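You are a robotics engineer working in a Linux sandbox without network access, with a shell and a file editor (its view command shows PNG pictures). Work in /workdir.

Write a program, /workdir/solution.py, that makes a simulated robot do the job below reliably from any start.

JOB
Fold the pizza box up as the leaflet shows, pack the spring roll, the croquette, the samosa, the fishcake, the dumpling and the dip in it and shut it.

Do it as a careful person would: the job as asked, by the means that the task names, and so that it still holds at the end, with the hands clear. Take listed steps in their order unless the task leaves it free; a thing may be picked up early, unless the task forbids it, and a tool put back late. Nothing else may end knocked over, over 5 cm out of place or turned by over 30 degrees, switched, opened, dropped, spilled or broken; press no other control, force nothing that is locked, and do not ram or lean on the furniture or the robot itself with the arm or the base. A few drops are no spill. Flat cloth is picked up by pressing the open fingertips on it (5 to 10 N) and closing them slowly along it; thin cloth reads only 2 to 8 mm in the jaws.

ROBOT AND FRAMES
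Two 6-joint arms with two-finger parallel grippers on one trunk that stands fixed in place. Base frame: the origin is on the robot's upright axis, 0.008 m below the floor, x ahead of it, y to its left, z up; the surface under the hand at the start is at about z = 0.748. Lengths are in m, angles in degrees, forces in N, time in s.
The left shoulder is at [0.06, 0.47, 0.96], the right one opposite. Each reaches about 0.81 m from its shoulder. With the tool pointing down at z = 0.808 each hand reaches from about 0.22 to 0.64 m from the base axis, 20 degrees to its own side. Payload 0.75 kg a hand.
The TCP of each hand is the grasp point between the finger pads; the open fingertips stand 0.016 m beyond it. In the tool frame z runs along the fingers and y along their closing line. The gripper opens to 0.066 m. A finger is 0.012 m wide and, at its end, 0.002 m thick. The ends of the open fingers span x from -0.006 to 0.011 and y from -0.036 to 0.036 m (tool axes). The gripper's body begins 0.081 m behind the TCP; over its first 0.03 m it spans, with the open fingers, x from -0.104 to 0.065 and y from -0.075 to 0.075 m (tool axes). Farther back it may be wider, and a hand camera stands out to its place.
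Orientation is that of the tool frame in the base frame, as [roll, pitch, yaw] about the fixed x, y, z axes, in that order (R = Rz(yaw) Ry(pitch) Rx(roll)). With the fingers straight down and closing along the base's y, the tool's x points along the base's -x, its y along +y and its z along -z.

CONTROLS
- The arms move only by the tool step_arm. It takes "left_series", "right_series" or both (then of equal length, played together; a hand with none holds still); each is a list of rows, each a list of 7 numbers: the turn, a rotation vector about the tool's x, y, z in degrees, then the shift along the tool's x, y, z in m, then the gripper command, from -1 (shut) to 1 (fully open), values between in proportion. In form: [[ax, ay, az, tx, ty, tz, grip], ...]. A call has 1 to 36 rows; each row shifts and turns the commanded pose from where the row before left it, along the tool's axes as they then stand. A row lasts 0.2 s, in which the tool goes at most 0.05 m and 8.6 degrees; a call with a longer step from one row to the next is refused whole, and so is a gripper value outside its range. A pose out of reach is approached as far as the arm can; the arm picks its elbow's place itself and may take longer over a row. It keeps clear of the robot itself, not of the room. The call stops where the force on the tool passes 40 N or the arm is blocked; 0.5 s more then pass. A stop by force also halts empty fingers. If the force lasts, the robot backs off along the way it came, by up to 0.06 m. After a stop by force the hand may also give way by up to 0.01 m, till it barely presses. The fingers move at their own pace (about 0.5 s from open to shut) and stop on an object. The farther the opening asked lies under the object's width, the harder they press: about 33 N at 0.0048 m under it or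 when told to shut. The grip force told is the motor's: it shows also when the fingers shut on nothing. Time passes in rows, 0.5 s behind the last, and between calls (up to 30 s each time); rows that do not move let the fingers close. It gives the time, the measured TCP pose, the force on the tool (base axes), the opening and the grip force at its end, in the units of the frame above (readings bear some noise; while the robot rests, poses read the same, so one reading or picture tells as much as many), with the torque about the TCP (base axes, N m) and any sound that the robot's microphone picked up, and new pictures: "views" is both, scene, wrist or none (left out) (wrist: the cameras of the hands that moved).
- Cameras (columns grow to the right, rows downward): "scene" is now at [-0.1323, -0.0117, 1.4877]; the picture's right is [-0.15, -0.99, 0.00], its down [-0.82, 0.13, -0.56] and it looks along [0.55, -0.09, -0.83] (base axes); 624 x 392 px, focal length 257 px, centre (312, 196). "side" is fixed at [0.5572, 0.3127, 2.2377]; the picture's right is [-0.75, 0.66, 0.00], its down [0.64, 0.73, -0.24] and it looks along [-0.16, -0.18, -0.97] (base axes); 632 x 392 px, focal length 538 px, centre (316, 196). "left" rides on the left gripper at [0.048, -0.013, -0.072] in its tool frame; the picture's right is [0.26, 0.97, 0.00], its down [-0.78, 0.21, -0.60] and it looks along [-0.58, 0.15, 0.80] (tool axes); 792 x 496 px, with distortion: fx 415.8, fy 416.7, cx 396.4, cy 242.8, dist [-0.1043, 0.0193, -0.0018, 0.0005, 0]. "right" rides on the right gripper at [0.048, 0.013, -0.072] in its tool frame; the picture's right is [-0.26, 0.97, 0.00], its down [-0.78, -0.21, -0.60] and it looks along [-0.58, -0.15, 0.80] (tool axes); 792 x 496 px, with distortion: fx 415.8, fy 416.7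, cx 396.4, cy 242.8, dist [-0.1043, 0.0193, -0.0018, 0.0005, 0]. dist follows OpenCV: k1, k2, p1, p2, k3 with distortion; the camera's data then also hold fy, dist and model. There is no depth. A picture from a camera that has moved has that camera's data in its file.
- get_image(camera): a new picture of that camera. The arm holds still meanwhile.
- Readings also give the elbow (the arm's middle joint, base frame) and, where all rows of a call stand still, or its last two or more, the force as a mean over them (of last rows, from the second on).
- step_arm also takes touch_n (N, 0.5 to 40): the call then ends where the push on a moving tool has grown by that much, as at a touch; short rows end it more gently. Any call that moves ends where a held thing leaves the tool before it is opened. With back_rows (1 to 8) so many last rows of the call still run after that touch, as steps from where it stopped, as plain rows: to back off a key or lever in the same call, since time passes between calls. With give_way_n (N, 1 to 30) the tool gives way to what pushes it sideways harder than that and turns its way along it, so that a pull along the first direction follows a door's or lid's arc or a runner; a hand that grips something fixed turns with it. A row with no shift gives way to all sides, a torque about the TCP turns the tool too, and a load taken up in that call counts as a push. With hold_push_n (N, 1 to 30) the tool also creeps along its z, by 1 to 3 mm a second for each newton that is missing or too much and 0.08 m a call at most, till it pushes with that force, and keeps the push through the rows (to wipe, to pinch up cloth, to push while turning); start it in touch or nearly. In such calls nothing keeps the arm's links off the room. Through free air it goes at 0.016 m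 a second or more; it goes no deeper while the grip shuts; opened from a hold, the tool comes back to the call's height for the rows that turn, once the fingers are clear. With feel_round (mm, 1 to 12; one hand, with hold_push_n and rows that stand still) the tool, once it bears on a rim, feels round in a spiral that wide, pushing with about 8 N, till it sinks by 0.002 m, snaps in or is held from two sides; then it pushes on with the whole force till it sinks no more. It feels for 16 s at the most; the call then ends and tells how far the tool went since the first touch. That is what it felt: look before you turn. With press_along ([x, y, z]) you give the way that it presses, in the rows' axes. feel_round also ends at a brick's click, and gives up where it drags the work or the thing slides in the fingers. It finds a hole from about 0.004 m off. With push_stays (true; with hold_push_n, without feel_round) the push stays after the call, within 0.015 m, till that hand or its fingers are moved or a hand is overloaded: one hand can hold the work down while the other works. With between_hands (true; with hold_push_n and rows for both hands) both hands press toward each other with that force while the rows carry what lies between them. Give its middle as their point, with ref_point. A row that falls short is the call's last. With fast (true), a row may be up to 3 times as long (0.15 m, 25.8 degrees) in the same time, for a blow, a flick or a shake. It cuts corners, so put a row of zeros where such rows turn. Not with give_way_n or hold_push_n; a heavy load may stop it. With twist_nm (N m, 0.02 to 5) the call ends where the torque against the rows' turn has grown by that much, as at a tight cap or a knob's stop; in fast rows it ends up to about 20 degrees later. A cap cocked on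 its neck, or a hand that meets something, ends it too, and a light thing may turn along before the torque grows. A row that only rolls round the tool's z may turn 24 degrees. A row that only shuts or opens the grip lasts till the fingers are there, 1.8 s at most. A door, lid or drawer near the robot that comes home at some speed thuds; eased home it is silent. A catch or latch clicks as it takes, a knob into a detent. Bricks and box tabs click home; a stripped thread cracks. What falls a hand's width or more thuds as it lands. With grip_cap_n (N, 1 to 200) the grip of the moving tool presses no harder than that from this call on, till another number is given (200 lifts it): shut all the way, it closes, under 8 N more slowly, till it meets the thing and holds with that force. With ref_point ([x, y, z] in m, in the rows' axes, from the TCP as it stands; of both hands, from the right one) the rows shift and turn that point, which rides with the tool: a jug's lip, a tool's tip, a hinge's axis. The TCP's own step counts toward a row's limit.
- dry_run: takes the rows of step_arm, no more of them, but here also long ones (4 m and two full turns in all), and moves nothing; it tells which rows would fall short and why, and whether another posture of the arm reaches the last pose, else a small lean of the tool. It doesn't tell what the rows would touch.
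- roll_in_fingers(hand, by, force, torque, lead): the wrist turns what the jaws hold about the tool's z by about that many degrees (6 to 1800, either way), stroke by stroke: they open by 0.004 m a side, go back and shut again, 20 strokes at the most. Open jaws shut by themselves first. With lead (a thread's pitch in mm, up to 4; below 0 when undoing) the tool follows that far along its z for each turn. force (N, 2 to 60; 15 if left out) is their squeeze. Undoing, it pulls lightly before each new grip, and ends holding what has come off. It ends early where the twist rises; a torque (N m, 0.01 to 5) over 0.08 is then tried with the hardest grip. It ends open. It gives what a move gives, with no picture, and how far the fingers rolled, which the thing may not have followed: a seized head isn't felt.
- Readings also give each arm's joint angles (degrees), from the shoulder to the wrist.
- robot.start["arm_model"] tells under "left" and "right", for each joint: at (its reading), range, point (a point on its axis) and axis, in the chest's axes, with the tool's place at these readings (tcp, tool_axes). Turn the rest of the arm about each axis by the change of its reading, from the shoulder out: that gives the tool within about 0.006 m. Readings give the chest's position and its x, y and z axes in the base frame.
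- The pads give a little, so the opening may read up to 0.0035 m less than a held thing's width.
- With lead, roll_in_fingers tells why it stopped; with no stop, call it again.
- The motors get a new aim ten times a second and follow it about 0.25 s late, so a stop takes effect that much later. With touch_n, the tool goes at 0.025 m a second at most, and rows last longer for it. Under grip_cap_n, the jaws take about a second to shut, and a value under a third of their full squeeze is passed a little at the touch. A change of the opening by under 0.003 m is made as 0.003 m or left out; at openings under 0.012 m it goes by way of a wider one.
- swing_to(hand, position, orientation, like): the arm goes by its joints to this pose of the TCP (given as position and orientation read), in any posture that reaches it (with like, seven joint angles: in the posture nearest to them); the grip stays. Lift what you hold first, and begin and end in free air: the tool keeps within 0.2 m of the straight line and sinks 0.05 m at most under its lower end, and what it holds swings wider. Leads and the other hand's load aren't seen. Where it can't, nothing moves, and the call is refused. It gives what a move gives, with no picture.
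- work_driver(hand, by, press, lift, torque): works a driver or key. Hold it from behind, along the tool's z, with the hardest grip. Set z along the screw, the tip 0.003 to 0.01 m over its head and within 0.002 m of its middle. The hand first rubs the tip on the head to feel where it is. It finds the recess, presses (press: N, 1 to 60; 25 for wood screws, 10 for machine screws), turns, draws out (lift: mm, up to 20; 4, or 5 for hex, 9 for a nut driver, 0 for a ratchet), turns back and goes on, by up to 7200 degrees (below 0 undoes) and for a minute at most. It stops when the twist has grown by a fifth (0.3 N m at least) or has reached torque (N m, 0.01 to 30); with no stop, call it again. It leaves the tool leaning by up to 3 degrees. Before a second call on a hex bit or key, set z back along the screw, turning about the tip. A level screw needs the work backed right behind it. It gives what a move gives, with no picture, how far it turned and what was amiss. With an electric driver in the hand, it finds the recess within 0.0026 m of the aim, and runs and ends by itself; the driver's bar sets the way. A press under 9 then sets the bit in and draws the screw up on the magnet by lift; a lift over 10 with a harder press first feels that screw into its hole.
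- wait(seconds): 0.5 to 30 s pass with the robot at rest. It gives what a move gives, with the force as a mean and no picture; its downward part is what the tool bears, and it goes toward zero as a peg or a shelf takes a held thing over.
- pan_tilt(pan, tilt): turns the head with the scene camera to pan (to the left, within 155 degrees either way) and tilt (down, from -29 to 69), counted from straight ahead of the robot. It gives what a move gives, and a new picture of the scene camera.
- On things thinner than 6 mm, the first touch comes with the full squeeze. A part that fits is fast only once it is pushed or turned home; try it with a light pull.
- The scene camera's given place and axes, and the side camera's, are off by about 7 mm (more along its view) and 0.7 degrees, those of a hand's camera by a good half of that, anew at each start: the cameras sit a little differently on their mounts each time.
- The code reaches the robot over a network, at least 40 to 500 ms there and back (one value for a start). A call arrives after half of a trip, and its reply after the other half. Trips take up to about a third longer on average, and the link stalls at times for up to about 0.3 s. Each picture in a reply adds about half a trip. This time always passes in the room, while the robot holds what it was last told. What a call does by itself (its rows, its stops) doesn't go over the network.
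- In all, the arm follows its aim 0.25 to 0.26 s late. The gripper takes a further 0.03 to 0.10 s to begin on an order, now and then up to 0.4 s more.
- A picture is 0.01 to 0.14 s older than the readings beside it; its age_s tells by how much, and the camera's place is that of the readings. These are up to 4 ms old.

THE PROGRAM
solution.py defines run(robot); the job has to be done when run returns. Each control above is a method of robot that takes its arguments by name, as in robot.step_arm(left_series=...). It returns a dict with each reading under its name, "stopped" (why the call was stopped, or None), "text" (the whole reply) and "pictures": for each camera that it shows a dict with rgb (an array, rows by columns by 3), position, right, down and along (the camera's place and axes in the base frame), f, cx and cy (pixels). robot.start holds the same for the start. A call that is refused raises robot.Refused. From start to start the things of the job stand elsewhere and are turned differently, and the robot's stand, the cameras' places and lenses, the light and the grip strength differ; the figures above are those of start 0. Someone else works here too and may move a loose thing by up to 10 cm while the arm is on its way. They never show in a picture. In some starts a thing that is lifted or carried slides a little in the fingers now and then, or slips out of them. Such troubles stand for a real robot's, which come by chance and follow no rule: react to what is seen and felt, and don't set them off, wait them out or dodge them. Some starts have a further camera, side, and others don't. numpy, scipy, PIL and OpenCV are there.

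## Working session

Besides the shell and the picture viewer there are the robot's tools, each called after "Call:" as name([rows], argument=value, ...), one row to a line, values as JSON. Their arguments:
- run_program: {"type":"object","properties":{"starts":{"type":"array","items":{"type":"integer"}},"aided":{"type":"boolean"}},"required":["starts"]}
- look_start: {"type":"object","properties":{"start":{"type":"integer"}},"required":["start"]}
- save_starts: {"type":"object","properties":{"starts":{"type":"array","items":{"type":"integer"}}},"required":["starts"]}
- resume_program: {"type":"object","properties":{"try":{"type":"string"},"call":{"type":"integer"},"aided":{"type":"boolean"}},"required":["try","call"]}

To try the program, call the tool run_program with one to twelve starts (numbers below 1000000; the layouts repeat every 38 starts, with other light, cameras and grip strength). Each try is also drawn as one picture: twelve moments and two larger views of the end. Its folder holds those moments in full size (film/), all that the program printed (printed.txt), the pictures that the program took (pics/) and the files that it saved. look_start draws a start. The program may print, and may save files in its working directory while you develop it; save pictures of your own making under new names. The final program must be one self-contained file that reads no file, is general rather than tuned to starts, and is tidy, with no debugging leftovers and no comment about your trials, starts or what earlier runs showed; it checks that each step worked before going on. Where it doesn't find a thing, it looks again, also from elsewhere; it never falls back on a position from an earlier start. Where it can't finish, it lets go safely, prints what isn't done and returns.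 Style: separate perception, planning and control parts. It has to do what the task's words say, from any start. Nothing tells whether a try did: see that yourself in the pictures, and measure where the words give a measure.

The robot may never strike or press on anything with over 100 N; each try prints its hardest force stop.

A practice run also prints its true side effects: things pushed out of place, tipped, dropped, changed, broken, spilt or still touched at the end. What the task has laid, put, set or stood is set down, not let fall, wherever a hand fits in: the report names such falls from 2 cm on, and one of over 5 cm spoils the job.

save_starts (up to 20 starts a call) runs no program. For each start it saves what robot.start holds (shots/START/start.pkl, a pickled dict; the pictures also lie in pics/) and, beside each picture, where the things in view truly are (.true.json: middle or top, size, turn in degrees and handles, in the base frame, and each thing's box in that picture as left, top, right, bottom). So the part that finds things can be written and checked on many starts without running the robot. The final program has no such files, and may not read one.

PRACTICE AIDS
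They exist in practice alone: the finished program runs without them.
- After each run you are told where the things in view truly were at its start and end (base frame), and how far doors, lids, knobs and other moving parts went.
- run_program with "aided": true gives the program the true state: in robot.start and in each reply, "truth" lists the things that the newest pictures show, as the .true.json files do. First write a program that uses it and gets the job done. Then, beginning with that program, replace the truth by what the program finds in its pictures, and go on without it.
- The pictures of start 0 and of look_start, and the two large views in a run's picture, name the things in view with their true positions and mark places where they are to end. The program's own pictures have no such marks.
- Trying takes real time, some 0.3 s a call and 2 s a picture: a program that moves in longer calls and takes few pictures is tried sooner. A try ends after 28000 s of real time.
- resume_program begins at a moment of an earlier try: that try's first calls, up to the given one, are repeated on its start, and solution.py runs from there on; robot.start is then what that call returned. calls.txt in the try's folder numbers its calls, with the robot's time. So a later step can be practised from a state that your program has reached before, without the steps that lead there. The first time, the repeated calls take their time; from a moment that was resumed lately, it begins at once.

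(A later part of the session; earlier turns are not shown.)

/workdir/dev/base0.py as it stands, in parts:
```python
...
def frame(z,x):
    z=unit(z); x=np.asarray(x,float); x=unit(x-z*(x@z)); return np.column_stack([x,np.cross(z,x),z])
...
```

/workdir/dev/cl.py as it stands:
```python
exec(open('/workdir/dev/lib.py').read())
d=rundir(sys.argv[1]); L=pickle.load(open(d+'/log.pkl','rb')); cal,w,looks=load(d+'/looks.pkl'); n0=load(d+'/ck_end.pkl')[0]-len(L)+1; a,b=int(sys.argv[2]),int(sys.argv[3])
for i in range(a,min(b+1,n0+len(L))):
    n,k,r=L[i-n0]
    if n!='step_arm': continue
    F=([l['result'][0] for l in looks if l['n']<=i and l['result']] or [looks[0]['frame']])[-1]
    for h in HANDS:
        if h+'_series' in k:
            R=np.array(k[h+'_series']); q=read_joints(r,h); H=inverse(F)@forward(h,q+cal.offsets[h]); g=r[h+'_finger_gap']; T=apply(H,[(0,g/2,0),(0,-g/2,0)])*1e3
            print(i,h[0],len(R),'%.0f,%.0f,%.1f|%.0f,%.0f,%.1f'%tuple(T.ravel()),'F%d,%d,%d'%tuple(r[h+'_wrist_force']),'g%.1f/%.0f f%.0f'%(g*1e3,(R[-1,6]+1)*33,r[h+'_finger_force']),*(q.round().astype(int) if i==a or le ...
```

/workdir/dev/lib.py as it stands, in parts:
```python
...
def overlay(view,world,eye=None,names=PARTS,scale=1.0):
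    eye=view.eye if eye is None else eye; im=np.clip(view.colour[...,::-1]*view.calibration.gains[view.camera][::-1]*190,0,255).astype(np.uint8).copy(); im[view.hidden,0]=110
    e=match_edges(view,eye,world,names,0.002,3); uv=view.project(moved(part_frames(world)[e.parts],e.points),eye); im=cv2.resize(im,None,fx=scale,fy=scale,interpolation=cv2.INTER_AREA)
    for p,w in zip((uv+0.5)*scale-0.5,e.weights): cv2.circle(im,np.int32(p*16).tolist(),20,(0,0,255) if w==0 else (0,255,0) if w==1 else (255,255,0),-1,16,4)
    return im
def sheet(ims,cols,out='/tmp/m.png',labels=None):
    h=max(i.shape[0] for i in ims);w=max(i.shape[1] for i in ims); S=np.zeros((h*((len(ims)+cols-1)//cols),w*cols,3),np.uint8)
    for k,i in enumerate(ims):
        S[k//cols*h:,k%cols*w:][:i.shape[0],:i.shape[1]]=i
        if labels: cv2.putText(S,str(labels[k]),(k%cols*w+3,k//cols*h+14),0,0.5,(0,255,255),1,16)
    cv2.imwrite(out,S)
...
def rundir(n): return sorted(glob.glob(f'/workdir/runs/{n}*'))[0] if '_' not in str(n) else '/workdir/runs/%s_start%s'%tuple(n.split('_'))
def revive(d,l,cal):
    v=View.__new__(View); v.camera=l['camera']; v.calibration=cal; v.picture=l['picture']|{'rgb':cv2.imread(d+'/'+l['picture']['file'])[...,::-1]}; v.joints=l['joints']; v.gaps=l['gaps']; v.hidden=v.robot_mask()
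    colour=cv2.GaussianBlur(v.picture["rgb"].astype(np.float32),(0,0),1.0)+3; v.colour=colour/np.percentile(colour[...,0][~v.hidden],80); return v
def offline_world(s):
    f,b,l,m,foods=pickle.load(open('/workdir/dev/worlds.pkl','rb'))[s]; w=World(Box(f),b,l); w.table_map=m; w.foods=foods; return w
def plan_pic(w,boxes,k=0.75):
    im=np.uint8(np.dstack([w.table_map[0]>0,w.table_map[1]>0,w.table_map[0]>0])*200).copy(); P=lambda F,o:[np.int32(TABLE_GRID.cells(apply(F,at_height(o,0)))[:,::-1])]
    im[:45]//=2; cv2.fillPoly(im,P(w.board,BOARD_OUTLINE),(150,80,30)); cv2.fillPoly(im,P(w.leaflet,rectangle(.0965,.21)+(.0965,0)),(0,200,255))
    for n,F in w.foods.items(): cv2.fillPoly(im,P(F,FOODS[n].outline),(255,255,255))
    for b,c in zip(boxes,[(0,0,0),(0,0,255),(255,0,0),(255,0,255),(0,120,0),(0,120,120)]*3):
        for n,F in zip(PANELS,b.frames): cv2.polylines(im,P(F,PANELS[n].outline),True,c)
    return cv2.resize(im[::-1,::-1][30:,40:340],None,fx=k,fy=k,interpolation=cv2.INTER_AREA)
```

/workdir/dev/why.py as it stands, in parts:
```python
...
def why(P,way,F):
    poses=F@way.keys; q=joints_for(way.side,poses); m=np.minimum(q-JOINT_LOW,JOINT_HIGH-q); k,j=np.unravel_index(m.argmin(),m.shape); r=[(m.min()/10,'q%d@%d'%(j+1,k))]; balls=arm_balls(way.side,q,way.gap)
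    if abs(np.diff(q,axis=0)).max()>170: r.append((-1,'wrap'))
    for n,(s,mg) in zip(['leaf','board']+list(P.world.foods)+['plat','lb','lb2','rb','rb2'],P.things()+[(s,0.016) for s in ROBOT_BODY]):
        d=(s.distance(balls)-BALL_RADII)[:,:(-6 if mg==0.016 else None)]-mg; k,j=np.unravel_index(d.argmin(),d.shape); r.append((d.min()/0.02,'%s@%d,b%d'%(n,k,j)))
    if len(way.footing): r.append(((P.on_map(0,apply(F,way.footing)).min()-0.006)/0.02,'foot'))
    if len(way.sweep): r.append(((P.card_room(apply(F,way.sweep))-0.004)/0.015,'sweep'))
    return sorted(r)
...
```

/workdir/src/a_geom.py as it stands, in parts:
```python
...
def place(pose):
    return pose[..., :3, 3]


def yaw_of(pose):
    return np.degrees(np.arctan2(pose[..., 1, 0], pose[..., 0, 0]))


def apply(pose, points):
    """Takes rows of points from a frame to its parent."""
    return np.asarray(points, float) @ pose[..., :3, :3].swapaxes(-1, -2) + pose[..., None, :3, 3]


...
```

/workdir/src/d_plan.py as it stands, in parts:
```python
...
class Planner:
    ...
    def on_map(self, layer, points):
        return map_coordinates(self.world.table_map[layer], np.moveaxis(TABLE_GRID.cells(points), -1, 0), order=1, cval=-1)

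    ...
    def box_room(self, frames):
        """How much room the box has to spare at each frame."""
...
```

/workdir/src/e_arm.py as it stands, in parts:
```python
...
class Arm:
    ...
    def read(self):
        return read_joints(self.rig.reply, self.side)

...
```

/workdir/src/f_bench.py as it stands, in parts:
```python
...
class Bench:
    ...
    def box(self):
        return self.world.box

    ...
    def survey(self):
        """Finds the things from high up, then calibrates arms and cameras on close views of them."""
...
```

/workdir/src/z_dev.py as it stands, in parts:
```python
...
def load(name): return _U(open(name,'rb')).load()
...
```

```bash
cd /workdir; python3 dev/cl.py 088_29 588 596 q; python3 dev/cl.py 088_29 673 684 q; echo; python3 dev/cl.py 088_30 652 662 q; echo;  python3 dev/cl.py 088_31 619 628 q; for s in 11 16 17 18 19 22 24 26 29 30 31; do awk '/CK 3 /{f=1} /CK 4 /{exit} f' runs/088_start$s/out.txt | grep -B1 "ready" | head -2 | tr '\n' ' ' | cut -c1-150; echo; done
```

```text
588 r 5 -122,-53,37.1|-82,-53,37.1 F-2,-7,2 g39.9/40 f0 68 50 65 15 44 -32 
589 r 2 -120,-48,30.6|-80,-49,30.6 F-2,-7,2 g39.9/40 f0 69 51 63 15 44 -32 
590 r 4 -101,-48,30.9|-99,-48,30.9 F0,-4,2 g2.0/0 f33 69 51 63 15 44 -32 
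591 r 3 -100,-47,30.6|-99,-47,30.6 F0,-2,9 g1.7/0 f32 69 51 63 15 44 -32 
592 r 3 -102,-47,29.0|-100,-47,29.0 F0,1,14 g2.0/0 f32 69 51 64 15 43 -32 
593 l 16 3,428,70.6|3,428,70.6 F-3,-3,1 g0.0/0 f26 49 26 112 -32 79 63 
673 r 5 -118,-55,37.0|-78,-55,37.4 F-2,-7,2 g39.9/40 f0 68 49 66 15 43 -32 
674 r 1 -119,-53,37.4|-79,-53,37.5 F-3,-7,0 g39.9/40 f0 68 50 65 15 43 -32 
675 r 1 -120,-53,36.9|-80,-53,36.9 F1,3,-1 g39.9/40 f0 68 50 65 15 43 -32 
676 r 3 -122,-50,30.6|-82,-50,30.6 F-2,-7,1 g39.9/40 f0 69 51 64 15 43 -31 
677 r 4 -103,-49,30.5|-102,-49,30.5 F-3,-7,0 g1.7/0 f33 69 51 64 15 43 -31 
678 r 3 -104,-49,29.6|-103,-49,29.6 F-1,-4,9 g1.7/0 f33 69 51 64 15 43 -31 
679 r 3 -105,-49,28.8|-103,-49,28.8 F0,-2,18 g2.0/0 f33 69 51 64 15 43 -31 
680 l 33 120,297,197.7|140,313,171.6 F-5,-2,0 g36.6/35 f0 23 32 80 -39 104 -115 
681 l 5 146,311,165.7|146,332,135.9 F-5,-2,0 g36.6/35 f0 25 40 75 -42 106 -144 

653 r 5 -81,-55,36.7|-120,-55,36.8 F-3,-11,1 g39.4/40 f0 70 60 49 9 50 151 
654 r 2 -80,-50,29.6|-119,-50,29.6 F-2,-12,1 g39.4/40 f0 71 62 47 9 50 151 
655 r 4 -98,-49,30.5|-100,-49,30.5 F-1,-3,0 g2.0/0 f33 71 61 47 9 49 151 
656 r 3 -98,-49,30.3|-100,-49,30.3 F-2,-6,4 g2.0/0 f33 71 61 47 9 49 151 
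657 r 3 -98,-49,30.3|-100,-49,30.3 F-2,-6,5 g2.0/0 f33 71 61 47 9 49 151 
658 r 3 -98,-49,30.3|-100,-49,30.3 F-1,-5,6 g2.0/0 f33 71 61 47 9 49 151 
659 l 17 -1,428,73.2|-1,428,73.2 F-4,-3,1 g0.0/0 f26 51 30 107 -25 78 60 

619 r 5 -81,-57,37.3|-120,-57,37.4 F-3,-7,2 g39.1/40 f0 66 57 62 43 24 115 
620 r 1 -80,-55,36.1|-119,-55,36.2 F-3,-7,3 g39.1/40 f0 66 58 61 43 25 115 
621 r 3 -78,-48,32.8|-117,-48,32.6 F-3,-7,3 g39.1/40 f0 67 60 58 41 25 117 
622 r 4 -98,-47,32.7|-100,-47,32.7 F-2,-4,3 g2.1/0 f23 67 60 58 42 25 117 
623 r 3 -97,-47,32.5|-99,-47,32.5 F3,3,9 g2.1/0 f22 67 60 58 42 25 117 
624 r 3 -98,-49,32.3|-100,-49,32.3 F1,3,12 g2.1/0 f23 67 60 58 42 25 117 
625 l 19 0,430,73.6|0,430,73.6 F-2,-4,0 g0.0/0 f17 51 37 94 -32 86 59 
[676] look 42 box 388 221 y0.8 err -1 5 -3 0.8 t0 [676] ready l[0,0] r[ns,0.05,35,-1] 

[829] look 48 box 382 215 y-2.0 err -3 4 0 -0.0 t0 [830] ready l[0,0] r[ns,0.05,35,-1] 

[668] look 43 box 412 233 y0.1 err 0 1 0 0.1 t0 [668] ready l[0,0] r[ns,0.05,45,-1] 

[624] look 39 box 376 233 y-0.4 err -3 2 -2 0.6 t0 [624] ready l[0,0] r[ns,0.05,35,-1] 

[635] look 41 box 416 237 y2.0 err 5 -3 0 -0.0 t0 [635] ready l[0,0] r[ns,0.05,45,-1] 

[675] look 45 box 409 229 y0.6 err 0 1 0 0.6 t0 [675] ready l[0,0] r[ns,0.05,45,-1] 

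[683] look 44 box 373 251 y3.2 err -1 -1 -1 0.2 t0 [683] ready l[0,0] r[ns,0.05,45,1] 

[654] look 40 box 395 230 y6.8 err 9 1 -1 -0.2 t0 [654] ready l[0,0] r[ns,0.05,45,1] 

[597] look 37 box 355 181 y3.0 err 5 0 -6 -1.0 t5 [597] ready l[0,0] r[ns,0.05,25,1] 

[663] look 41 box 355 218 y3.7 err -1 0 -1 0.7 t0 [663] ready l[0,0] r[ns,0.05,25,-1] 

[629] look 42 box 393 237 y3.2 err 5 -3 0 -0.8 t0 [629] ready l[0,0] r[ns,0.05,45,-1] 
```

```bash
cd /workdir; cat dev/why.py dev/lib.py; sed -n 1,80p dev/sim.py; ls runs/088_start28 | grep -v "^c[0-9]"; ls runs/088_start28/film
```

```text
exec(open('/workdir/dev/lib.py').read())
def why(P,way,F):
    poses=F@way.keys; q=joints_for(way.side,poses); m=np.minimum(q-JOINT_LOW,JOINT_HIGH-q); k,j=np.unravel_index(m.argmin(),m.shape); r=[(m.min()/10,'q%d@%d'%(j+1,k))]; balls=arm_balls(way.side,q,way.gap)
    if abs(np.diff(q,axis=0)).max()>170: r.append((-1,'wrap'))
    for n,(s,mg) in zip(['leaf','board']+list(P.world.foods)+['plat','lb','lb2','rb','rb2'],P.things()+[(s,0.016) for s in ROBOT_BODY]):
        d=(s.distance(balls)-BALL_RADII)[:,:(-6 if mg==0.016 else None)]-mg; k,j=np.unravel_index(d.argmin(),d.shape); r.append((d.min()/0.02,'%s@%d,b%d'%(n,k,j)))
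    if len(way.footing): r.append(((P.on_map(0,apply(F,way.footing)).min()-0.006)/0.02,'foot'))
    if len(way.sweep): r.append(((P.card_room(apply(F,way.sweep))-0.004)/0.015,'sweep'))
    return sorted(r)
def explain(P,task,frames,n=2):
    room=P.box_room(frames); frames=frames[room>0]; print(len(frames),'frames'); frames=frames[::max(1,len(frames)//150)]; R=[]
    for F in frames:
        W={w:why(P,w,F) for w in set().union(*task)}
        o=max(task,key=lambda o:min(W[w][0] for w in o)); R.append((min(W[w][0][0] for w in o),mm(place(F)[:2]),round(yaw_of(F)),[(wayname(w),['%.1f %s'%x for x in W[w][:3] if x[0]<0.5]) for w in o]))
    for r in sorted(R,key=lambda r:-r[0])[:n]: print(*r[1:])
def grid(w,yaws=range(-48,49,8)):
    x,y,yaw=np.reshape(np.meshgrid(np.arange(0.3,0.55,0.012),np.arange(0.1,0.4,0.0125),yaws),(3,-1)); return flat_pose(x,y,w.box.frame[2,3],yaw)
import pickle,json,glob,sys,time,os
for f in sorted(glob.glob('/workdir/src/[a-y]_*.py')): exec(compile(open(f).read(),f,'exec'))
np.set_printoptions(precision=3,suppress=True,linewidth=200)
def things(s):
    T={}
    for f in glob.glob(f'/workdir/shots/{s}/pics/*.true.json'):
        for t in json.load(open(f))['things']: T[t['name']]=t
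    return T
def overlay(view,world,eye=None,names=PARTS,scale=1.0):
    eye=view.eye if eye is None else eye; im=np.clip(view.colour[...,::-1]*view.calibration.gains[view.camera][::-1]*190,0,255).astype(np.uint8).copy(); im[view.hidden,0]=110
    e=match_edges(view,eye,world,names,0.002,3); uv=view.project(moved(part_frames(world)[e.parts],e.points),eye); im=cv2.resize(im,None,fx=scale,fy=scale,interpolation=cv2.INTER_AREA)
    for p,w in zip((uv+0.5)*scale-0.5,e.weights): cv2.circle(im,np.int32(p*16).tolist(),20,(0,0,255) if w==0 else (0,255,0) if w==1 else (255,255,0),-1,16,4)
    return im
def sheet(ims,cols,out='/tmp/m.png',labels=None):
    h=max(i.shape[0] for i in ims);w=max(i.shape[1] for i in ims); S=np.zeros((h*((len(ims)+cols-1)//cols),w*cols,3),np.uint8)
    for k,i in enumerate(ims):
        S[k//cols*h:,k%cols*w:][:i.shape[0],:i.shape[1]]=i
        if labels: cv2.putText(S,str(labels[k]),(k%cols*w+3,k//cols*h+14),0,0.5,(0,255,255),1,16)
    cv2.imwrite(out,S)
exec(compile(open('/workdir/src/z_dev.py').read(),'/workdir/src/z_dev.py','exec'))
def rundir(n): return sorted(glob.glob(f'/workdir/runs/{n}*'))[0] if '_' not in str(n) else '/workdir/runs/%s_start%s'%tuple(n.split('_'))
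def revive(d,l,cal):
    v=View.__new__(View); v.camera=l['camera']; v.calibration=cal; v.picture=l['picture']|{'rgb':cv2.imread(d+'/'+l['picture']['file'])[...,::-1]}; v.joints=l['joints']; v.gaps=l['gaps']; v.hidden=v.robot_mask()
    colour=cv2.GaussianBlur(v.picture["rgb"].astype(np.float32),(0,0),1.0)+3; v.colour=colour/np.percentile(colour[...,0][~v.hidden],80); return v
def offline_world(s):
    f,b,l,m,foods=pickle.load(open('/workdir/dev/worlds.pkl','rb'))[s]; w=World(Box(f),b,l); w.table_map=m; w.foods=foods; return w
def plan_pic(w,boxes,k=0.75):
    im=np.uint8(np.dstack([w.table_map[0]>0,w.table_map[1]>0,w.table_map[0]>0])*200).copy(); P=lambda F,o:[np.int32(TABLE_GRID.cells(apply(F,at_height(o,0)))[:,::-1])]
    im[:45]//=2; cv2.fillPoly(im,P(w.board,BOARD_OUTLINE),(150,80,30)); cv2.fillPoly(im,P(w.leaflet,rectangle(.0965,.21)+(.0965,0)),(0,200,255))
    for n,F in w.foods.items(): cv2.fillPoly(im,P(F,FOODS[n].outline),(255,255,255))
    for b,c in zip(boxes,[(0,0,0),(0,0,255),(255,0,0),(255,0,255),(0,120,0),(0,120,120)]*3):
        for n,F in zip(PANELS,b.frames): cv2.polylines(im,P(F,PANELS[n].outline),True,c)
    return cv2.resize(im[::-1,::-1][30:,40:340],None,fx=k,fy=k,interpolation=cv2.INTER_AREA)
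exec(open('/workdir/dev/lib.py').read())
from multiprocessing import Pool
def one(s):
    w=offline_world(s); P=Planner(w,Calibration()); t0=time.time(); boxes=[w.box]; out=f'{s}: '
    m=lambda t:P.rate(t,w.box.frame[None]).max(); order=P.sides_in_order()
    A=[x for n in order for x in((n[0],ear_lift_task(n),{n:12}),(n[0].upper(),pry_task(n),{n:45}),('o',side_fold_task(n),{n:85}))]+[('e',ear_task(n),{n:90}) for n in EARS]
    A+=[('R',front_task(),dict.fromkeys(FRONT,90)),('L',back_wall_task(),{'back wall':35,'lid':5})]+[('w',wing_task(n,35,5),{n:90}) for n in WINGS]+[('f',flap_task(35,5),{'back wall':30,'lid':10,'lid flap':75}),('P',None,{}),('C',closing_task(),{})]
    def move(tasks):
        try: way,path=P.find_move(tasks)
        except Setback: return f'<FAIL>'
        w.update_box(w.box.placed(path[-1])); boxes.append(w.box); return ' %s%s,%d] '%('[' if standing_sides(w.box) else 'SLIDE[',mm(place(path[-1])[:2]/10).replace(' ',','),round(yaw_of(path[-1])))
    for i,(n,t,after) in enumerate(A):
        if n=='P':
            tasks=[closing_task()]+[reach_task(f.slot) for f in reversed(FOODS.values())]
            if not all(P.choose(t) for t in tasks): out+=move(tasks)
            out+='{'
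            for name in FOODS:
                for k in range(3):
                    try: st=FoodPlanner(P,name).next_stage()
                    except Setback: out+='<FAIL>'; del w.foods[name]; break
                    w.foods[name]=st.goal; d=np.linalg.norm(place(inverse(w.box.frame)@st.goal)[:2]-FOODS[name].slot); out+=st.side[0]+'%d'%round(np.degrees(np.arccos(-st.grip[2,2])))
                    if d<0.02: break
                    out+='>' if not w.in_box(st.goal) else '~'
            out+='}'; continue
        if P.choose(t) is None: out+=move([a[1] for a in A[i:-2]] or [t])
        out+=n+(str(int(m(t)*10)) if m(t)<0.3 else ''); w.box=w.box.folded(after)
    return out+' %ds'%(time.time()-t0),plan_pic(w,boxes,0.62 if len(S)>8 else 1.5)
if __name__=='__main__':
    S=[int(a) for a in sys.argv[1:]] or range(38); R=[r for r in Pool(2).imap(one,S) if not print(r[0],flush=True)]; sheet([r[1] for r in R],8 if len(S)>8 else 3,labels=S)
calls.txt
ck_0.pkl
ck_1.pkl
ck_end.pkl
film
film.png
flooks.pkl
log.pkl
looks.pkl
out.txt
pics
printed.txt
solution.py
survey.pkl
00_0s.png
01_91s.png
02_190s.png
03_271s.png
04_398s.png
05_515s.png
06_622s.png
07_711s.png
08_804s.png
09_825s.png
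10_837s.png
11_857s.png
```

```bash
cd /workdir; rm -f /tmp/m.png; cat > /tmp/t.py <<'EOF'
exec(open('/workdir/dev/why.py').read())
ims=[]
for r,c in (('088_29','3'),('088_28','end'),('088_28','0')):
    n,b=load(rundir(r)+'/ck_%s.pkl'%c); w=b.world; ims.append(plan_pic(w,[w.box],1.8))
    print(r,b.planner.on_map(0,apply(w.box.frame,[(-0.1,-0.05,0),(-0.1,0.05,0),(0.1,0,0)])), b.planner.box_room(w.box.frame[None]))
sheet(ims,3)
EOF
python3 /tmp/t.py
```

```text
088_29 [-0.011 -0.017  0.186] [0.003]
088_28 [0.133 0.06  0.238] [0.008]
088_28 [0.057 0.058 0.256] [-0.013]
```

View /tmp/m.png

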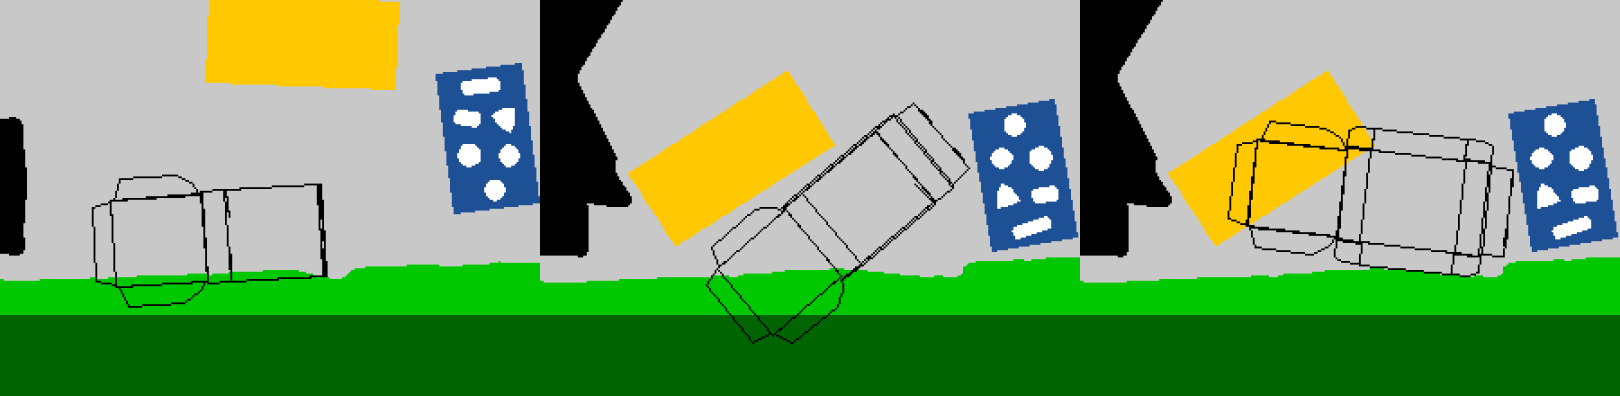

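```bash
cd /workdir; sed -n '1,/^def search_angles/p' src/c_see.py
```

```text
# ===========================================================================
# Perception: pictures
# ===========================================================================

CAMERAS = (*HANDS, "scene")
CARD_WARMTH = 0.31  # logarithm of the card's red over blue, against the table's
NOT_CARD = np.array([-2.75, 0, 3.75])  # colour weights that give 0 on card, however lit, and 1 on the table
BRIGHT = np.full(3, 2 / 3)
FIELD = at_height(list(product(np.arange(-1.3, 1.3, 0.016), np.arange(-0.85, 0.85, 0.016))), 1)  # rays through a picture
Edges = namedtuple("Edges", "parts points pixels normals weights")


class Calibration:
    """What has been learnt about the arms and the cameras."""

    def __init__(self):
        self.offsets = {side: np.zeros(6) for side in HANDS}  # true joint angles less the read ones
        self.mounts = {camera: np.zeros(6) for camera in CAMERAS}  # steps from the nominal camera poses
        self.gains = {camera: np.ones(3) for camera in CAMERAS}  # colour gains that make the table grey


class View:
    """A picture with the stance that the robot had for it."""

    def __init__(self, reply, camera, calibration):
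        self.camera, self.calibration, self.picture = camera, calibration, reply["pictures"][camera]
        self.joints = {side: read_joints(reply, side) for side in HANDS}
        self.gaps = {side: reply[f"{side}_finger_gap"] for side in HANDS}
        self.hidden = self.robot_mask()
        colour = cv2.GaussianBlur(self.picture["rgb"].astype(np.float32), (0, 0), 1.0) + 3
        self.colour = colour / np.percentile(colour[..., 0][~self.hidden], 80)

    @property
    def eye(self):
        """The camera's pose by the present calibration."""
        if self.camera in HANDS:
            side = self.camera
            nominal = forward(side, self.joints[side] + self.calibration.offsets[side]) @ CAMERA_MOUNT[side]
        else:
            nominal = shift(*self.picture["position"]) @ axes(self.picture["along"], np.array(self.picture["right"]))
        return nominal @ step_pose(self.calibration.mounts[self.camera])

    def project(self, points, eye):
        lens = self.picture
        x, y, z = np.moveaxis((points - place(eye)) @ eye[:3, :3], -1, 0)
        x, y = x / np.maximum(z, 0.002), y / np.maximum(z, 0.002)
        if lens.get("dist") is not None:
            k1, k2, p1, p2, k3 = lens["dist"]
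            r2 = np.minimum(x * x + y * y, 4)
            gain = 1 + r2 * (k1 + r2 * (k2 + r2 * k3)) + 2 * np.clip(p1 * y + p2 * x, -0.1, 0.1)
            x, y = x * gain + p2 * r2, y * gain + p1 * r2
        return np.stack([lens["f"] * x + lens["cx"], lens.get("fy", lens["f"]) * y + lens["cy"]], -1)

    def pixels_a_metre(self, points, eye):
        return self.picture["f"] / np.maximum((points - place(eye)) @ eye[:3, 2], 0.04)

    def robot_mask(self):
        mask, eye = np.zeros(self.picture["rgb"].shape[:2], np.uint8), self.eye
        far = apply(eye, 2 * FIELD)
        for pixel in self.project(far[depth_behind(ROBOT_BODY, place(eye), far) < 0], eye).astype(int).tolist():
            cv2.circle(mask, pixel, 6, 1, -1)
        for side in HANDS:
            if side == self.camera:
                sections = ((0.002, 0.006, 0.004), (-0.03, 0.016, 0.012), (-0.045, 0.023, 0.021), (-0.062, 0.031, 0.03))
                finger = np.array([(x, self.gaps[side] / 2 + y, z) for z, half, thick in sections
                                   for x in (-half, half) for y in (-0.002, thick)])
                mount = CAMERA_MOUNT[side] @ step_pose(self.calibration.mounts[side])
                for s in 1, -1:
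                    cv2.fillConvexPoly(mask, cv2.convexHull(np.int32(self.project(finger * (1, s, 1), mount))), 1)
            else:
                balls = arm_balls(side, self.joints[side] + self.calibration.offsets[side], self.gaps[side])
                radii = (BALL_RADII + 0.006) * self.pixels_a_metre(balls, eye)
                ahead = (balls - place(eye)) @ eye[:3, 2] > 0.03
                for middle, radius in zip(self.project(balls, eye)[ahead], radii[ahead]):
                    cv2.circle(mask, middle.astype(int).tolist(), int(radius), 1, -1)
        return mask > 0

    @cached_property
    def open_colour(self):
        return np.where(self.hidden[..., None], np.nan, self.colour).astype(np.float32)

    def colours(self, pixels):
        """Colours at pixels, the lit table being about (1, 1, 1); NaN on the robot and outside the picture."""
        grid = np.float32(np.clip(pixels, -9, 9999)).reshape(-1, pixels.shape[-2], 2)
        found = cv2.remap(self.open_colour, grid, None, cv2.INTER_LINEAR, borderValue=(np.nan,) * 3)
        return found.reshape(*pixels.shape[:-1], 3) * self.calibration.gains[self.camera]

    def across(self, points, along, outward, eye):
        """Pixels of points on an edge, and the picture's direction straight out across the edge."""
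        pixels = self.project(points, eye)
        normals = unit((self.project(points + 1e-4 * along, eye) - pixels)[..., ::-1] * (1, -1))
        out = np.sum(normals * (self.project(points + 1e-4 * outward, eye) - pixels), -1, keepdims=True)
        return pixels, np.where(out < 0, -normals, normals)


def warmth(colours):
    return np.log(colours[..., 0] / colours[..., 2])


def strongest_rise(profiles, steps, reach, either_way=False):
    """Where along each profile (sampled at the steps, in pixels) it rises most within reach, and by how much."""
    rise, steps = profiles[:, 8:] - profiles[:, :-8], steps[4:-4]
    rise = np.nan_to_num(np.where(either_way, abs(rise), rise))
    best = (rise * np.maximum(1 - (steps / (reach + 2)) ** 4, 0)).argmax(1)
    strength = rise[np.arange(len(rise)), best]
    share = np.maximum(rise - 0.7 * strength[:, None], 0) * (abs(steps - steps[best, None]) < 3.5)
    return share @ steps / (share.sum(1) + 1e-9), strength


# ===========================================================================
# Perception: finding things in views from above
# ===========================================================================

class Grid:
    """Level cells over a part of the table."""

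    def __init__(self, low, high, cell):
        self.low, self.cell = np.asarray(low, float), cell
        self.xy = np.stack(np.meshgrid(*[np.arange(a, b, cell) for a, b in zip(low, high)], indexing="ij"), -1)

    def cells(self, points):
        return (points[..., :2] - self.low) / self.cell

    def colours(self, views, z, solids=()):
        """The median of what the views show at the height z; NaN where none shows it."""
        points = at_height(self.xy.reshape(-1, 2), z)
        layers = []
        for view in views:
            pixels = view.project(points, view.eye)
            pixels[depth_behind([*ROBOT_BODY, *solids], place(view.eye), points) < 0] = -9
            layers.append(view.colours(pixels.reshape(self.xy.shape)))
        layers = np.array(layers)
        order = np.argsort(layers.sum(-1, keepdims=True), 0)
        middle = np.take_along_axis(order, np.isfinite(layers[..., :1]).sum(0, keepdims=True) // 2, 0)
        return np.take_along_axis(layers, middle, 0)[0]

    def search(self, layers, band, yaws, spread=(0, 0), bonus=0):
        """Where a pattern fits best: score, x, y and yaw.

        Each layer gives outlines, a map of what belongs inside them and one of what belongs in a band round them.
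        Seen aslant, the top and the foot of a rounded thing stand off its outline by the spread.
        """
        size = max(np.linalg.norm(outline, axis=1).max() for outlines, _, _ in layers for outline in outlines)
        half = int((size + band + np.linalg.norm(spread)) / self.cell) + 1
        found = []
        for yaw in yaws:
            score = np.zeros(self.xy.shape[:2]) + bonus
            for outlines, inside, outside in layers:
                turned = [outline @ turn(Z, -yaw)[:2, :2] for outline in outlines]
                shape = filled([np.vstack([rim, 0.7 * rim + spread, 0.7 * rim - spread]) / self.cell + half for rim in turned],
                               (2 * half + 1,) * 2)
                ring = (distance_transform_edt(~shape) * self.cell < band) & ~shape
                for values, mask in (inside, shape), (outside, ring):
                    score += cv2.filter2D(np.float32(np.nan_to_num(values)), -1, np.float32(mask / mask.sum()),
                                          borderType=cv2.BORDER_CONSTANT) / (2 * len(layers))
            best = cv2.GaussianBlur(score, (0, 0), 0.002 / self.cell).argmax()
            found.append((score.flat[best], *self.xy.reshape(-1, 2)[best], yaw))
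        return max(found)


def filled(polygons, shape):
    mask = np.zeros(shape, np.uint8)
    for polygon in polygons:
        cv2.fillConvexPoly(mask, cv2.convexHull(np.int32(np.round(polygon[:, ::-1] * 16))), 1, shift=4)
    return mask > 0


def likeness(value, wanted, within):
    """1 near the wanted value, 0 at the given distance from it, -1 far off."""
    return np.clip(2.5 * (1 - abs(value - wanted) / within), -1, 1)


TABLE_GRID = Grid((0.0, -0.7), (1.0, 0.95), 0.004)
TABLE_GUESS = 0.742


def learn_table_colour(views, world=None):
    """Sets each camera's gains by the table round the blank or, before that is found, by the brightest ground."""
    if world is None:
        points = at_height(Grid((0.25, -0.3), (0.55, 0.6), 0.01).xy.reshape(-1, 2), TABLE_GUESS)
    else:
        outlines = [TABLE_GRID.cells(apply(world.box.frame, at_height(panel.outline, 0))) for panel in PANELS.values()]
        away = distance_transform_edt(~filled(outlines, TABLE_GRID.xy.shape[:2])) * TABLE_GRID.cell
        points = at_height(TABLE_GRID.xy[(away > 0.012) & (away < 0.04)], world.table_height)
    for camera in CAMERAS:
        colours = np.vstack([view.colours(view.project(points, view.eye)) for view in views if view.camera == camera])
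        colours = colours[np.isfinite(colours[:, 0])]
        if len(colours) > 50:
            colours = colours[colours[:, 2] >= np.percentile(colours[:, 2], 85 if world is None else 40)]
            views[0].calibration.gains[camera] *= np.median(colours[:, :1] / colours, axis=0)


def find_things(views, table_height):
    """Finds the flat blank, the board and the leaflet."""
    def found(name, layers, yaws):
        score, x, y, yaw = TABLE_GRID.search(layers, 0.028, yaws)
        if score < 0.33:
            raise Setback(f"the {name} was not found")
        return flat_pose(x, y, table_height, yaw)

    colours = TABLE_GRID.colours(views, table_height + 0.005)
    card = likeness(warmth(colours), CARD_WARMTH + 0.06, 0.22)
    box = found("blank", [([panel.outline for panel in PANELS.values()], card, -card)], range(-90, 91, 2))
    slate = np.minimum(likeness(warmth(colours), -0.4, 0.22), likeness(colours[..., 2], 0.55, 0.35))
    board = found("board", [([BOARD_OUTLINE], slate, likeness(warmth(colours), 0.1, 0.25))], range(0, 180, 3))
    layers = []
    for outline in LEAFLET_PICTURES:
        middle = apply(LEAFLET_FACE, at_height(outline, 0)).mean(0)
        warm = warmth(TABLE_GRID.colours(views, table_height + middle[2]))
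        layers.append(([circle(0.03) + middle[:2]], likeness(warm, 0.5, 0.35), likeness(warm, -0.1, 0.22)))
    return World(Box(box @ shift(z=CARD / 2)), board, found("leaflet", layers, range(-60, 61, 2)))


def map_table(views, world):
    """For each cell, how far it lies within the table, and how far from the other things that lie there."""
    def depth_within(mask):
        return (distance_transform_edt(mask) - distance_transform_edt(~mask)) * TABLE_GRID.cell

    def smoothed(mask):
        return cv2.medianBlur(np.uint8(mask), 7) > 0

    colours = TABLE_GRID.colours(views, world.table_height, [LEAFLET.at(world.leaflet)])
    outlines = [(world.box.frame, panel.outline) for panel in PANELS.values()]
    outlines += [(world.board, BOARD_OUTLINE), (world.leaflet, rectangle(0.12, 0.23) + (0.1, 0))]
    known = filled([TABLE_GRID.cells(apply(frame, at_height(outline, 0))) for frame, outline in outlines], colours.shape[:2])
    gaudy = smoothed((warmth(colours) > 0.6) | (colours[..., 0] > 1.3 * colours[..., 1])) & (depth_within(known) < -0.03)
    pieces, _ = label(smoothed(known | ((warmth(colours) > -0.09) & (colours[..., 0] > 0.45))) & ~gaudy)
    ground = pieces == pieces[tuple(TABLE_GRID.cells(place(world.box.frame)).astype(int))]
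    before_edge = (np.cumsum(ground, 0) == 0) & ground.any(0)
    return np.array([depth_within(ground), depth_within((ground | before_edge) & ~gaudy)])


def roundness(colours, radius):
    """How well the edges at the radius (in cells) round each cell follow a circle, from -1 to 1."""
    def twice_turned(vectors, faint):
        return vectors ** 2 / (abs(vectors) ** 2 + faint ** 2)

    down, across = np.gradient(cv2.GaussianBlur(np.log(colours[..., 1]), (0, 0), 0.8))
    edges = twice_turned(np.nan_to_num(down + 1j * across), 0.012)
    steps = np.arange(-int(radius) - 2, int(radius) + 3)
    spokes = steps[:, None] + 1j * steps
    ring = np.maximum(2 - abs(abs(spokes) - radius), 0)
    return fftconvolve(edges, twice_turned(spokes.conj(), 0.1) * ring / ring.sum(), "same").real


def food_cues(colours, food, cell):
    """Maps of what speaks for the food's inside, for its surroundings and, as white hardly stands out, for its rim."""
    warm, red = warmth(colours), np.log(colours[..., 0] / colours[..., 1])
    if food.tint[0] > CARD_WARMTH:
        kind = np.minimum(likeness(warm, 1.2, 0.62), likeness(red / np.maximum(warm, 0.1), 0.37, 0.2))
        hue = likeness(red / np.maximum(warm, 0.1), food.tint[1] / food.tint[0], 0.08)
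        return np.minimum(kind, 0.75 + 0.25 * hue), -kind, np.zeros(kind.shape)
    kind = np.minimum(likeness(warm, 0, 0.28), likeness(colours[..., 0], 1.4, 0.9))
    hue = likeness(2 * red - warm, 2 * food.tint[1] - food.tint[0], 0.1)
    return np.minimum(kind, 0.75 + 0.25 * hue), 0.3 * (kind < 0), roundness(colours, food.outline.max() / cell) - 0.6


def find_foods(views, names, middle, reach, height, solids=()):
    """Finds those of the foods that stand at the given height within reach of a place; their frames by name."""
    grid = Grid(middle[:2] - reach - 0.05, middle[:2] + reach + 0.05, 0.0015)
    taken, found = np.zeros(grid.xy.shape[:2], bool), {}
    eyes = np.array([place(view.eye) - height * Z for view in views])
    steepness = (1 + (cdist(eyes[:, :2], grid.xy.reshape(-1, 2)) / eyes[:, 2:]) ** 2).reshape(-1, 1, *taken.shape) ** -4

    @cache
    def cues(name):
        food = FOODS[name]
        maps = np.array([food_cues(grid.colours([view], height + food.height * food.widest, solids), food, grid.cell)
                         for view in views])
        weights = steepness * np.isfinite(maps[:, :1])
        return *np.nansum(weights * maps[:, :2], 0) / (weights.sum(0) + 1e-6), maps[:, 2].max(0)

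    def search(name):
        food, (inside, outside, rim) = FOODS[name], cues(name)
        spread = 0.85 * food.height * (1 - food.widest) * np.mean((middle - eyes)[:, :2] / eyes[:, 2:], 0)
        layer = [food.outline], np.where(taken, -1, inside), np.where(taken, 0.3, outside)
        return grid.search([layer], 0.007, range(0, food.period, 12 if reach else 3), spread, rim), name

    while len(found) < len(names):
        (score, x, y, yaw), name = max(search(name) for name in names if name not in found)
        SCORES[name]=score #DBG
        if score < 0.45:
            break
        found[name] = flat_pose(x, y, height, yaw)
        taken |= filled([grid.cells(apply(found[name], at_height(1.1 * FOODS[name].outline, 0)))], taken.shape)
    return found


SCORES={} #DBG
# ===========================================================================
# Perception: fitting the models to the edges in the pictures
# ===========================================================================

PARTS = [*PANELS, "board", "leaflet"]


def part_rims():
    """Points round all flat parts: their part, place, outward direction and half thickness."""
    shapes = [(name, panel.outline, 0.006, CARD / 2) for name, panel in PANELS.items()]
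    shapes += [("board", BOARD_OUTLINE, 0.012, BOARD_HEIGHT / 2)]
    shapes += [("leaflet", outline, 0.012, 0.0) for outline in LEAFLET_PICTURES]
    rows = [(PARTS.index(name), point, outward, half)
            for name, outline, spacing, half in shapes for point, outward in zip(*rim_of(outline, spacing))]
    return [np.array(column) for column in zip(*rows)]


RIM_PARTS, RIM_POINTS, RIM_OUTWARD, RIM_HALF = part_rims()


def part_frames(world):
    return np.concatenate([world.box.frames, [world.board @ shift(z=BOARD_HEIGHT / 2), world.leaflet @ LEAFLET_FACE]])


def moved(frames, points, share=1):
    """Takes each point by its own frame to the base frame; with a share of 0, each direction."""
    return np.einsum("...ij,...j->...i", frames[..., :3, :3], points) + share * place(frames)


def match_edges(view, eye, world, names, metres, pixels):
    """Finds the outlines of the named parts in a view, within the given metres plus pixels of where they are expected.

    All points of the outline that should show are returned; those that were not found have no weight.
    """
    chosen = np.isin(RIM_PARTS, [PARTS.index(name) for name in names])
    parts, points, outward = RIM_PARTS[chosen], RIM_POINTS[chosen], RIM_OUTWARD[chosen]
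    frames, origin = part_frames(world)[parts], place(eye)
    sight = moved(inverse(frames), origin) - points
    points = points - np.sign(sight[:, 2:] * np.sum(sight * outward, 1, keepdims=True)) * RIM_HALF[chosen, None] * Z
    along, spots = moved(frames, np.cross(Z, outward), 0), moved(frames, points)
    beside = unit(np.cross(along, spots - origin))
    beside *= np.sign(np.sum(beside * moved(frames, outward + np.sign(points * Z), 0), 1, keepdims=True))
    behind = depth_behind(world.box.solids, origin, spots + 0.003 * beside)
    on_card = np.isfinite(np.minimum(behind, depth_behind(world.box.solids, origin, spots + 0.008 * beside)))
    middles, normals = view.across(spots, along, beside, eye)
    shown = depth_behind([*world.box.solids, *ROBOT_BODY, LEAFLET.at(world.leaflet)], origin, spots) > -0.003
    shown &= np.isfinite(view.colours(middles[:, None] + normals[:, None] * [[-3], [3]])).all((1, 2))
    shown &= ~on_card | (np.isfinite(behind) & (behind > 0.015))
    if not shown.any():
        return Edges(parts[:0], points[:0], middles[:0], normals[:0], np.zeros(0))
    parts, points, middles, normals, on_card = parts[shown], points[shown], middles[shown], normals[shown], on_card[shown]
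    reach = pixels + metres * view.pixels_a_metre(spots[shown], eye)[:, None]
    steps = np.arange(-int(reach.max()) - 5, int(reach.max()) + 5.1, 0.5)
    colours = view.colours(middles[:, None] + normals[:, None] * steps[:, None])
    mix = np.where((on_card | (parts == PARTS.index("board")))[:, None], BRIGHT, NOT_CARD)
    offsets, strength = strongest_rise(np.einsum("nsc,nc->ns", colours, mix), steps, reach, on_card[:, None])
    return Edges(parts, points, middles + normals * offsets[:, None], normals,
                 (strength > 0.22) * np.where(on_card, 0.5, 1.0))


def misfit(view, eye, frames, edges):
    """Pixels by which each edge point is off."""
    return np.sum((view.project(moved(frames[edges.parts], edges.points), eye) - edges.pixels) * edges.normals, 1)


def softened(errors, scale):
    """Lets errors beyond the scale count for ever less."""
    return np.sign(errors) * np.sqrt(np.log1p((errors / scale) ** 2))


MOUNT_SPREAD = np.array([0.3, 0.3, 0.3, 0.004, 0.004, 0.004])
OFFSET_SPREAD = np.array([0.8, 0.6, 0.8, 2.5, 2.5, 2.5])


def match_fingers(views):
    """Finds the open fingers' edges in the views of one hand, and by them how its camera sits."""
    view, rows = views[0], []
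    for s in 1, -1:
        for start, end, count in (((-0.0039, 0, 0), (0.0038, 0, 0), 6),
                                  ((-0.00545, 0.0001, -0.002), (-0.01315, 0.0018, -0.03), 8),
                                  ((0.0054, 0.0027, -0.002), (0.01215, 0.00655, -0.025), 8)):
            line = np.linspace(start, end, count)
            rows += [np.multiply((p + Y * FULL_GAP / 2, unit(line[-1] - line[0]), p - (0, 0.002, -0.015)), (1, s, 1))
                     for p in line]
    points, along, outward = np.moveaxis(rows, 1, 0)
    light = np.sqrt(np.mean([other.colour.mean(2) for other in views], axis=0))
    mount = np.zeros(6)

    def eye(step):
        return CAMERA_MOUNT[view.camera] @ step_pose(step)

    for reach in 35, 20, 8, 4, 3:
        middles, normals = view.across(points, along, outward, eye(mount))
        steps = np.arange(-reach - 5, reach + 5.1, 0.5)
        lines = middles[:, None] + normals[:, None] * steps[:, None]
        offsets, _ = strongest_rise(map_coordinates(light, [lines[..., 1], lines[..., 0]], order=1), steps, reach)
        edges = Edges(np.zeros(len(points), int), points, middles + normals * offsets[:, None], normals, 1)
        mount = least_squares(lambda step: np.r_[softened(misfit(view, eye(step), SAME[None], edges), reach / 3),
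                                                 step / MOUNT_SPREAD], mount, x_scale=MOUNT_SPREAD).x
    view.calibration.mounts[view.camera] = mount
    return edges


def calibrate(views, fingers, world, reaches):
    """Fits the joints' offsets, the cameras' mounts and the things' places to all views together."""
    calibration = views[0].calibration
    spread = np.r_[np.tile(OFFSET_SPREAD, 2), np.tile(MOUNT_SPREAD, 2), 2 * MOUNT_SPREAD,
                   np.tile([0.05, 0.05, 10], 3), 0.02]

    def adopt(x):
        calibration.offsets = dict(zip(HANDS, x[:12].reshape(2, 6)))
        calibration.mounts = dict(zip(CAMERAS, x[12:30].reshape(3, 6)))
        box, board, leaflet = [frame @ flat_pose(dx, dy, x[39], yaw) for frame, (dx, dy, yaw)
                               in zip((world.box.frame, world.board, world.leaflet), x[30:39].reshape(3, 3))]
        return World(Box(box), board, leaflet)

    def errors(x):
        frames, parts = part_frames(adopt(x)), [x / spread]
        for view, edges in zip(views, matches):
            off = softened(misfit(view, view.eye, frames, edges), reach / 3) * reach / 3
            parts.append(off * edges.weights * (4 if view.camera == "scene" else 2) / np.sqrt(len(off) + 20))
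        for side in HANDS:
            view = next(view for view in views if view.camera == side)
            eye = CAMERA_MOUNT[side] @ step_pose(calibration.mounts[side])
            parts.append(softened(misfit(view, eye, SAME[None], fingers[side]), 2))
        return np.concatenate(parts)

    for reach in reaches:
        matches = [match_edges(view, view.eye, world, PARTS, 0, reach / (3 if view.camera == "scene" else 1))
                   for view in views]
        start = np.concatenate([*calibration.offsets.values(), *calibration.mounts.values(), np.zeros(10)])
        world = adopt(least_squares(errors, start, x_scale=spread, max_nfev=8, method="lm").x)
    return world


# ===========================================================================
# Perception: following the box as it is folded and moved
# ===========================================================================

def contrast(views, guesses, names, every):
    """For a stack of guessed boxes, how plainly the views show edges round the named panels."""
    chosen = np.flatnonzero(np.isin(RIM_PARTS, [PARTS.index(name) for name in names]))[::every]
    frames = guesses.frames[:, RIM_PARTS[chosen]]
    spots = moved(frames, RIM_POINTS[chosen])
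    along, outward = [moved(frames, way, 0) for way in (np.cross(Z, RIM_OUTWARD[chosen]), RIM_OUTWARD[chosen])]
    total = 0
    for view in views:
        pixels, normals = view.across(spots, along, outward, view.eye)
        step = normals * (1 + 0.005 * view.pixels_a_metre(spots, view.eye))[..., None]
        inner, outer = view.colours(pixels - step), view.colours(pixels + step)
        edge = np.clip(np.maximum((outer - inner) @ NOT_CARD, abs((outer - inner) @ BRIGHT)), 0, 0.5)
        total += np.nansum(edge - np.clip(inner @ NOT_CARD - 0.4, 0, 0.5), -1)
    return total


def search_place(views, box, names, metres, degrees):
    offsets = np.arange(-metres, metres + 0.001, 0.006)
    x, y = np.reshape(np.meshgrid(offsets, offsets), (2, -1))
    found = []
    for yaw in range(-degrees, degrees + 1, max(degrees // 25, 2)):
        frames = box.frame @ flat_pose(x, y, 0, yaw)
        scores = contrast(views, box.placed(frames), names, 4)
        found.append((scores.max(), frames[scores.argmax()]))
    return box.placed(max(found, key=lambda pair: pair[0])[1])


def search_angles(views, box, ranges):
```

```bash
cd /workdir; rm -f /tmp/m.png; grep survey runs/088_start28/out.txt | cut -c1-250; cat > /tmp/t.py <<'EOF'
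exec(open('/workdir/dev/why.py').read())
d=rundir('088_28'); n,b=load(d+'/ck_0.pkl'); V=[revive(d,l,b.rig.calibration) for l in load(d+'/survey.pkl')]
sheet([overlay(v,b.world,scale=0.5 if v.camera!='scene' else 0.63) for v in V[:8]],4)
w=offline_world(28); print(place(w.leaflet),yaw_of(w.leaflet))
EOF
python3 /tmp/t.py
```

```text
[61] survey box 432 52 y-6.5 err 3 0 -1 -0.5 t0 leaf 446 315 33 off [ 0.3  0.2 -0.2 -0.8 -0.2 -0.3] [ 0.   0.2 -0.3 -0.1  0.1  1.3] sa4 du4 fi2 di1 cr1 sp2
[0.676 0.168 0.749] 4.0
```

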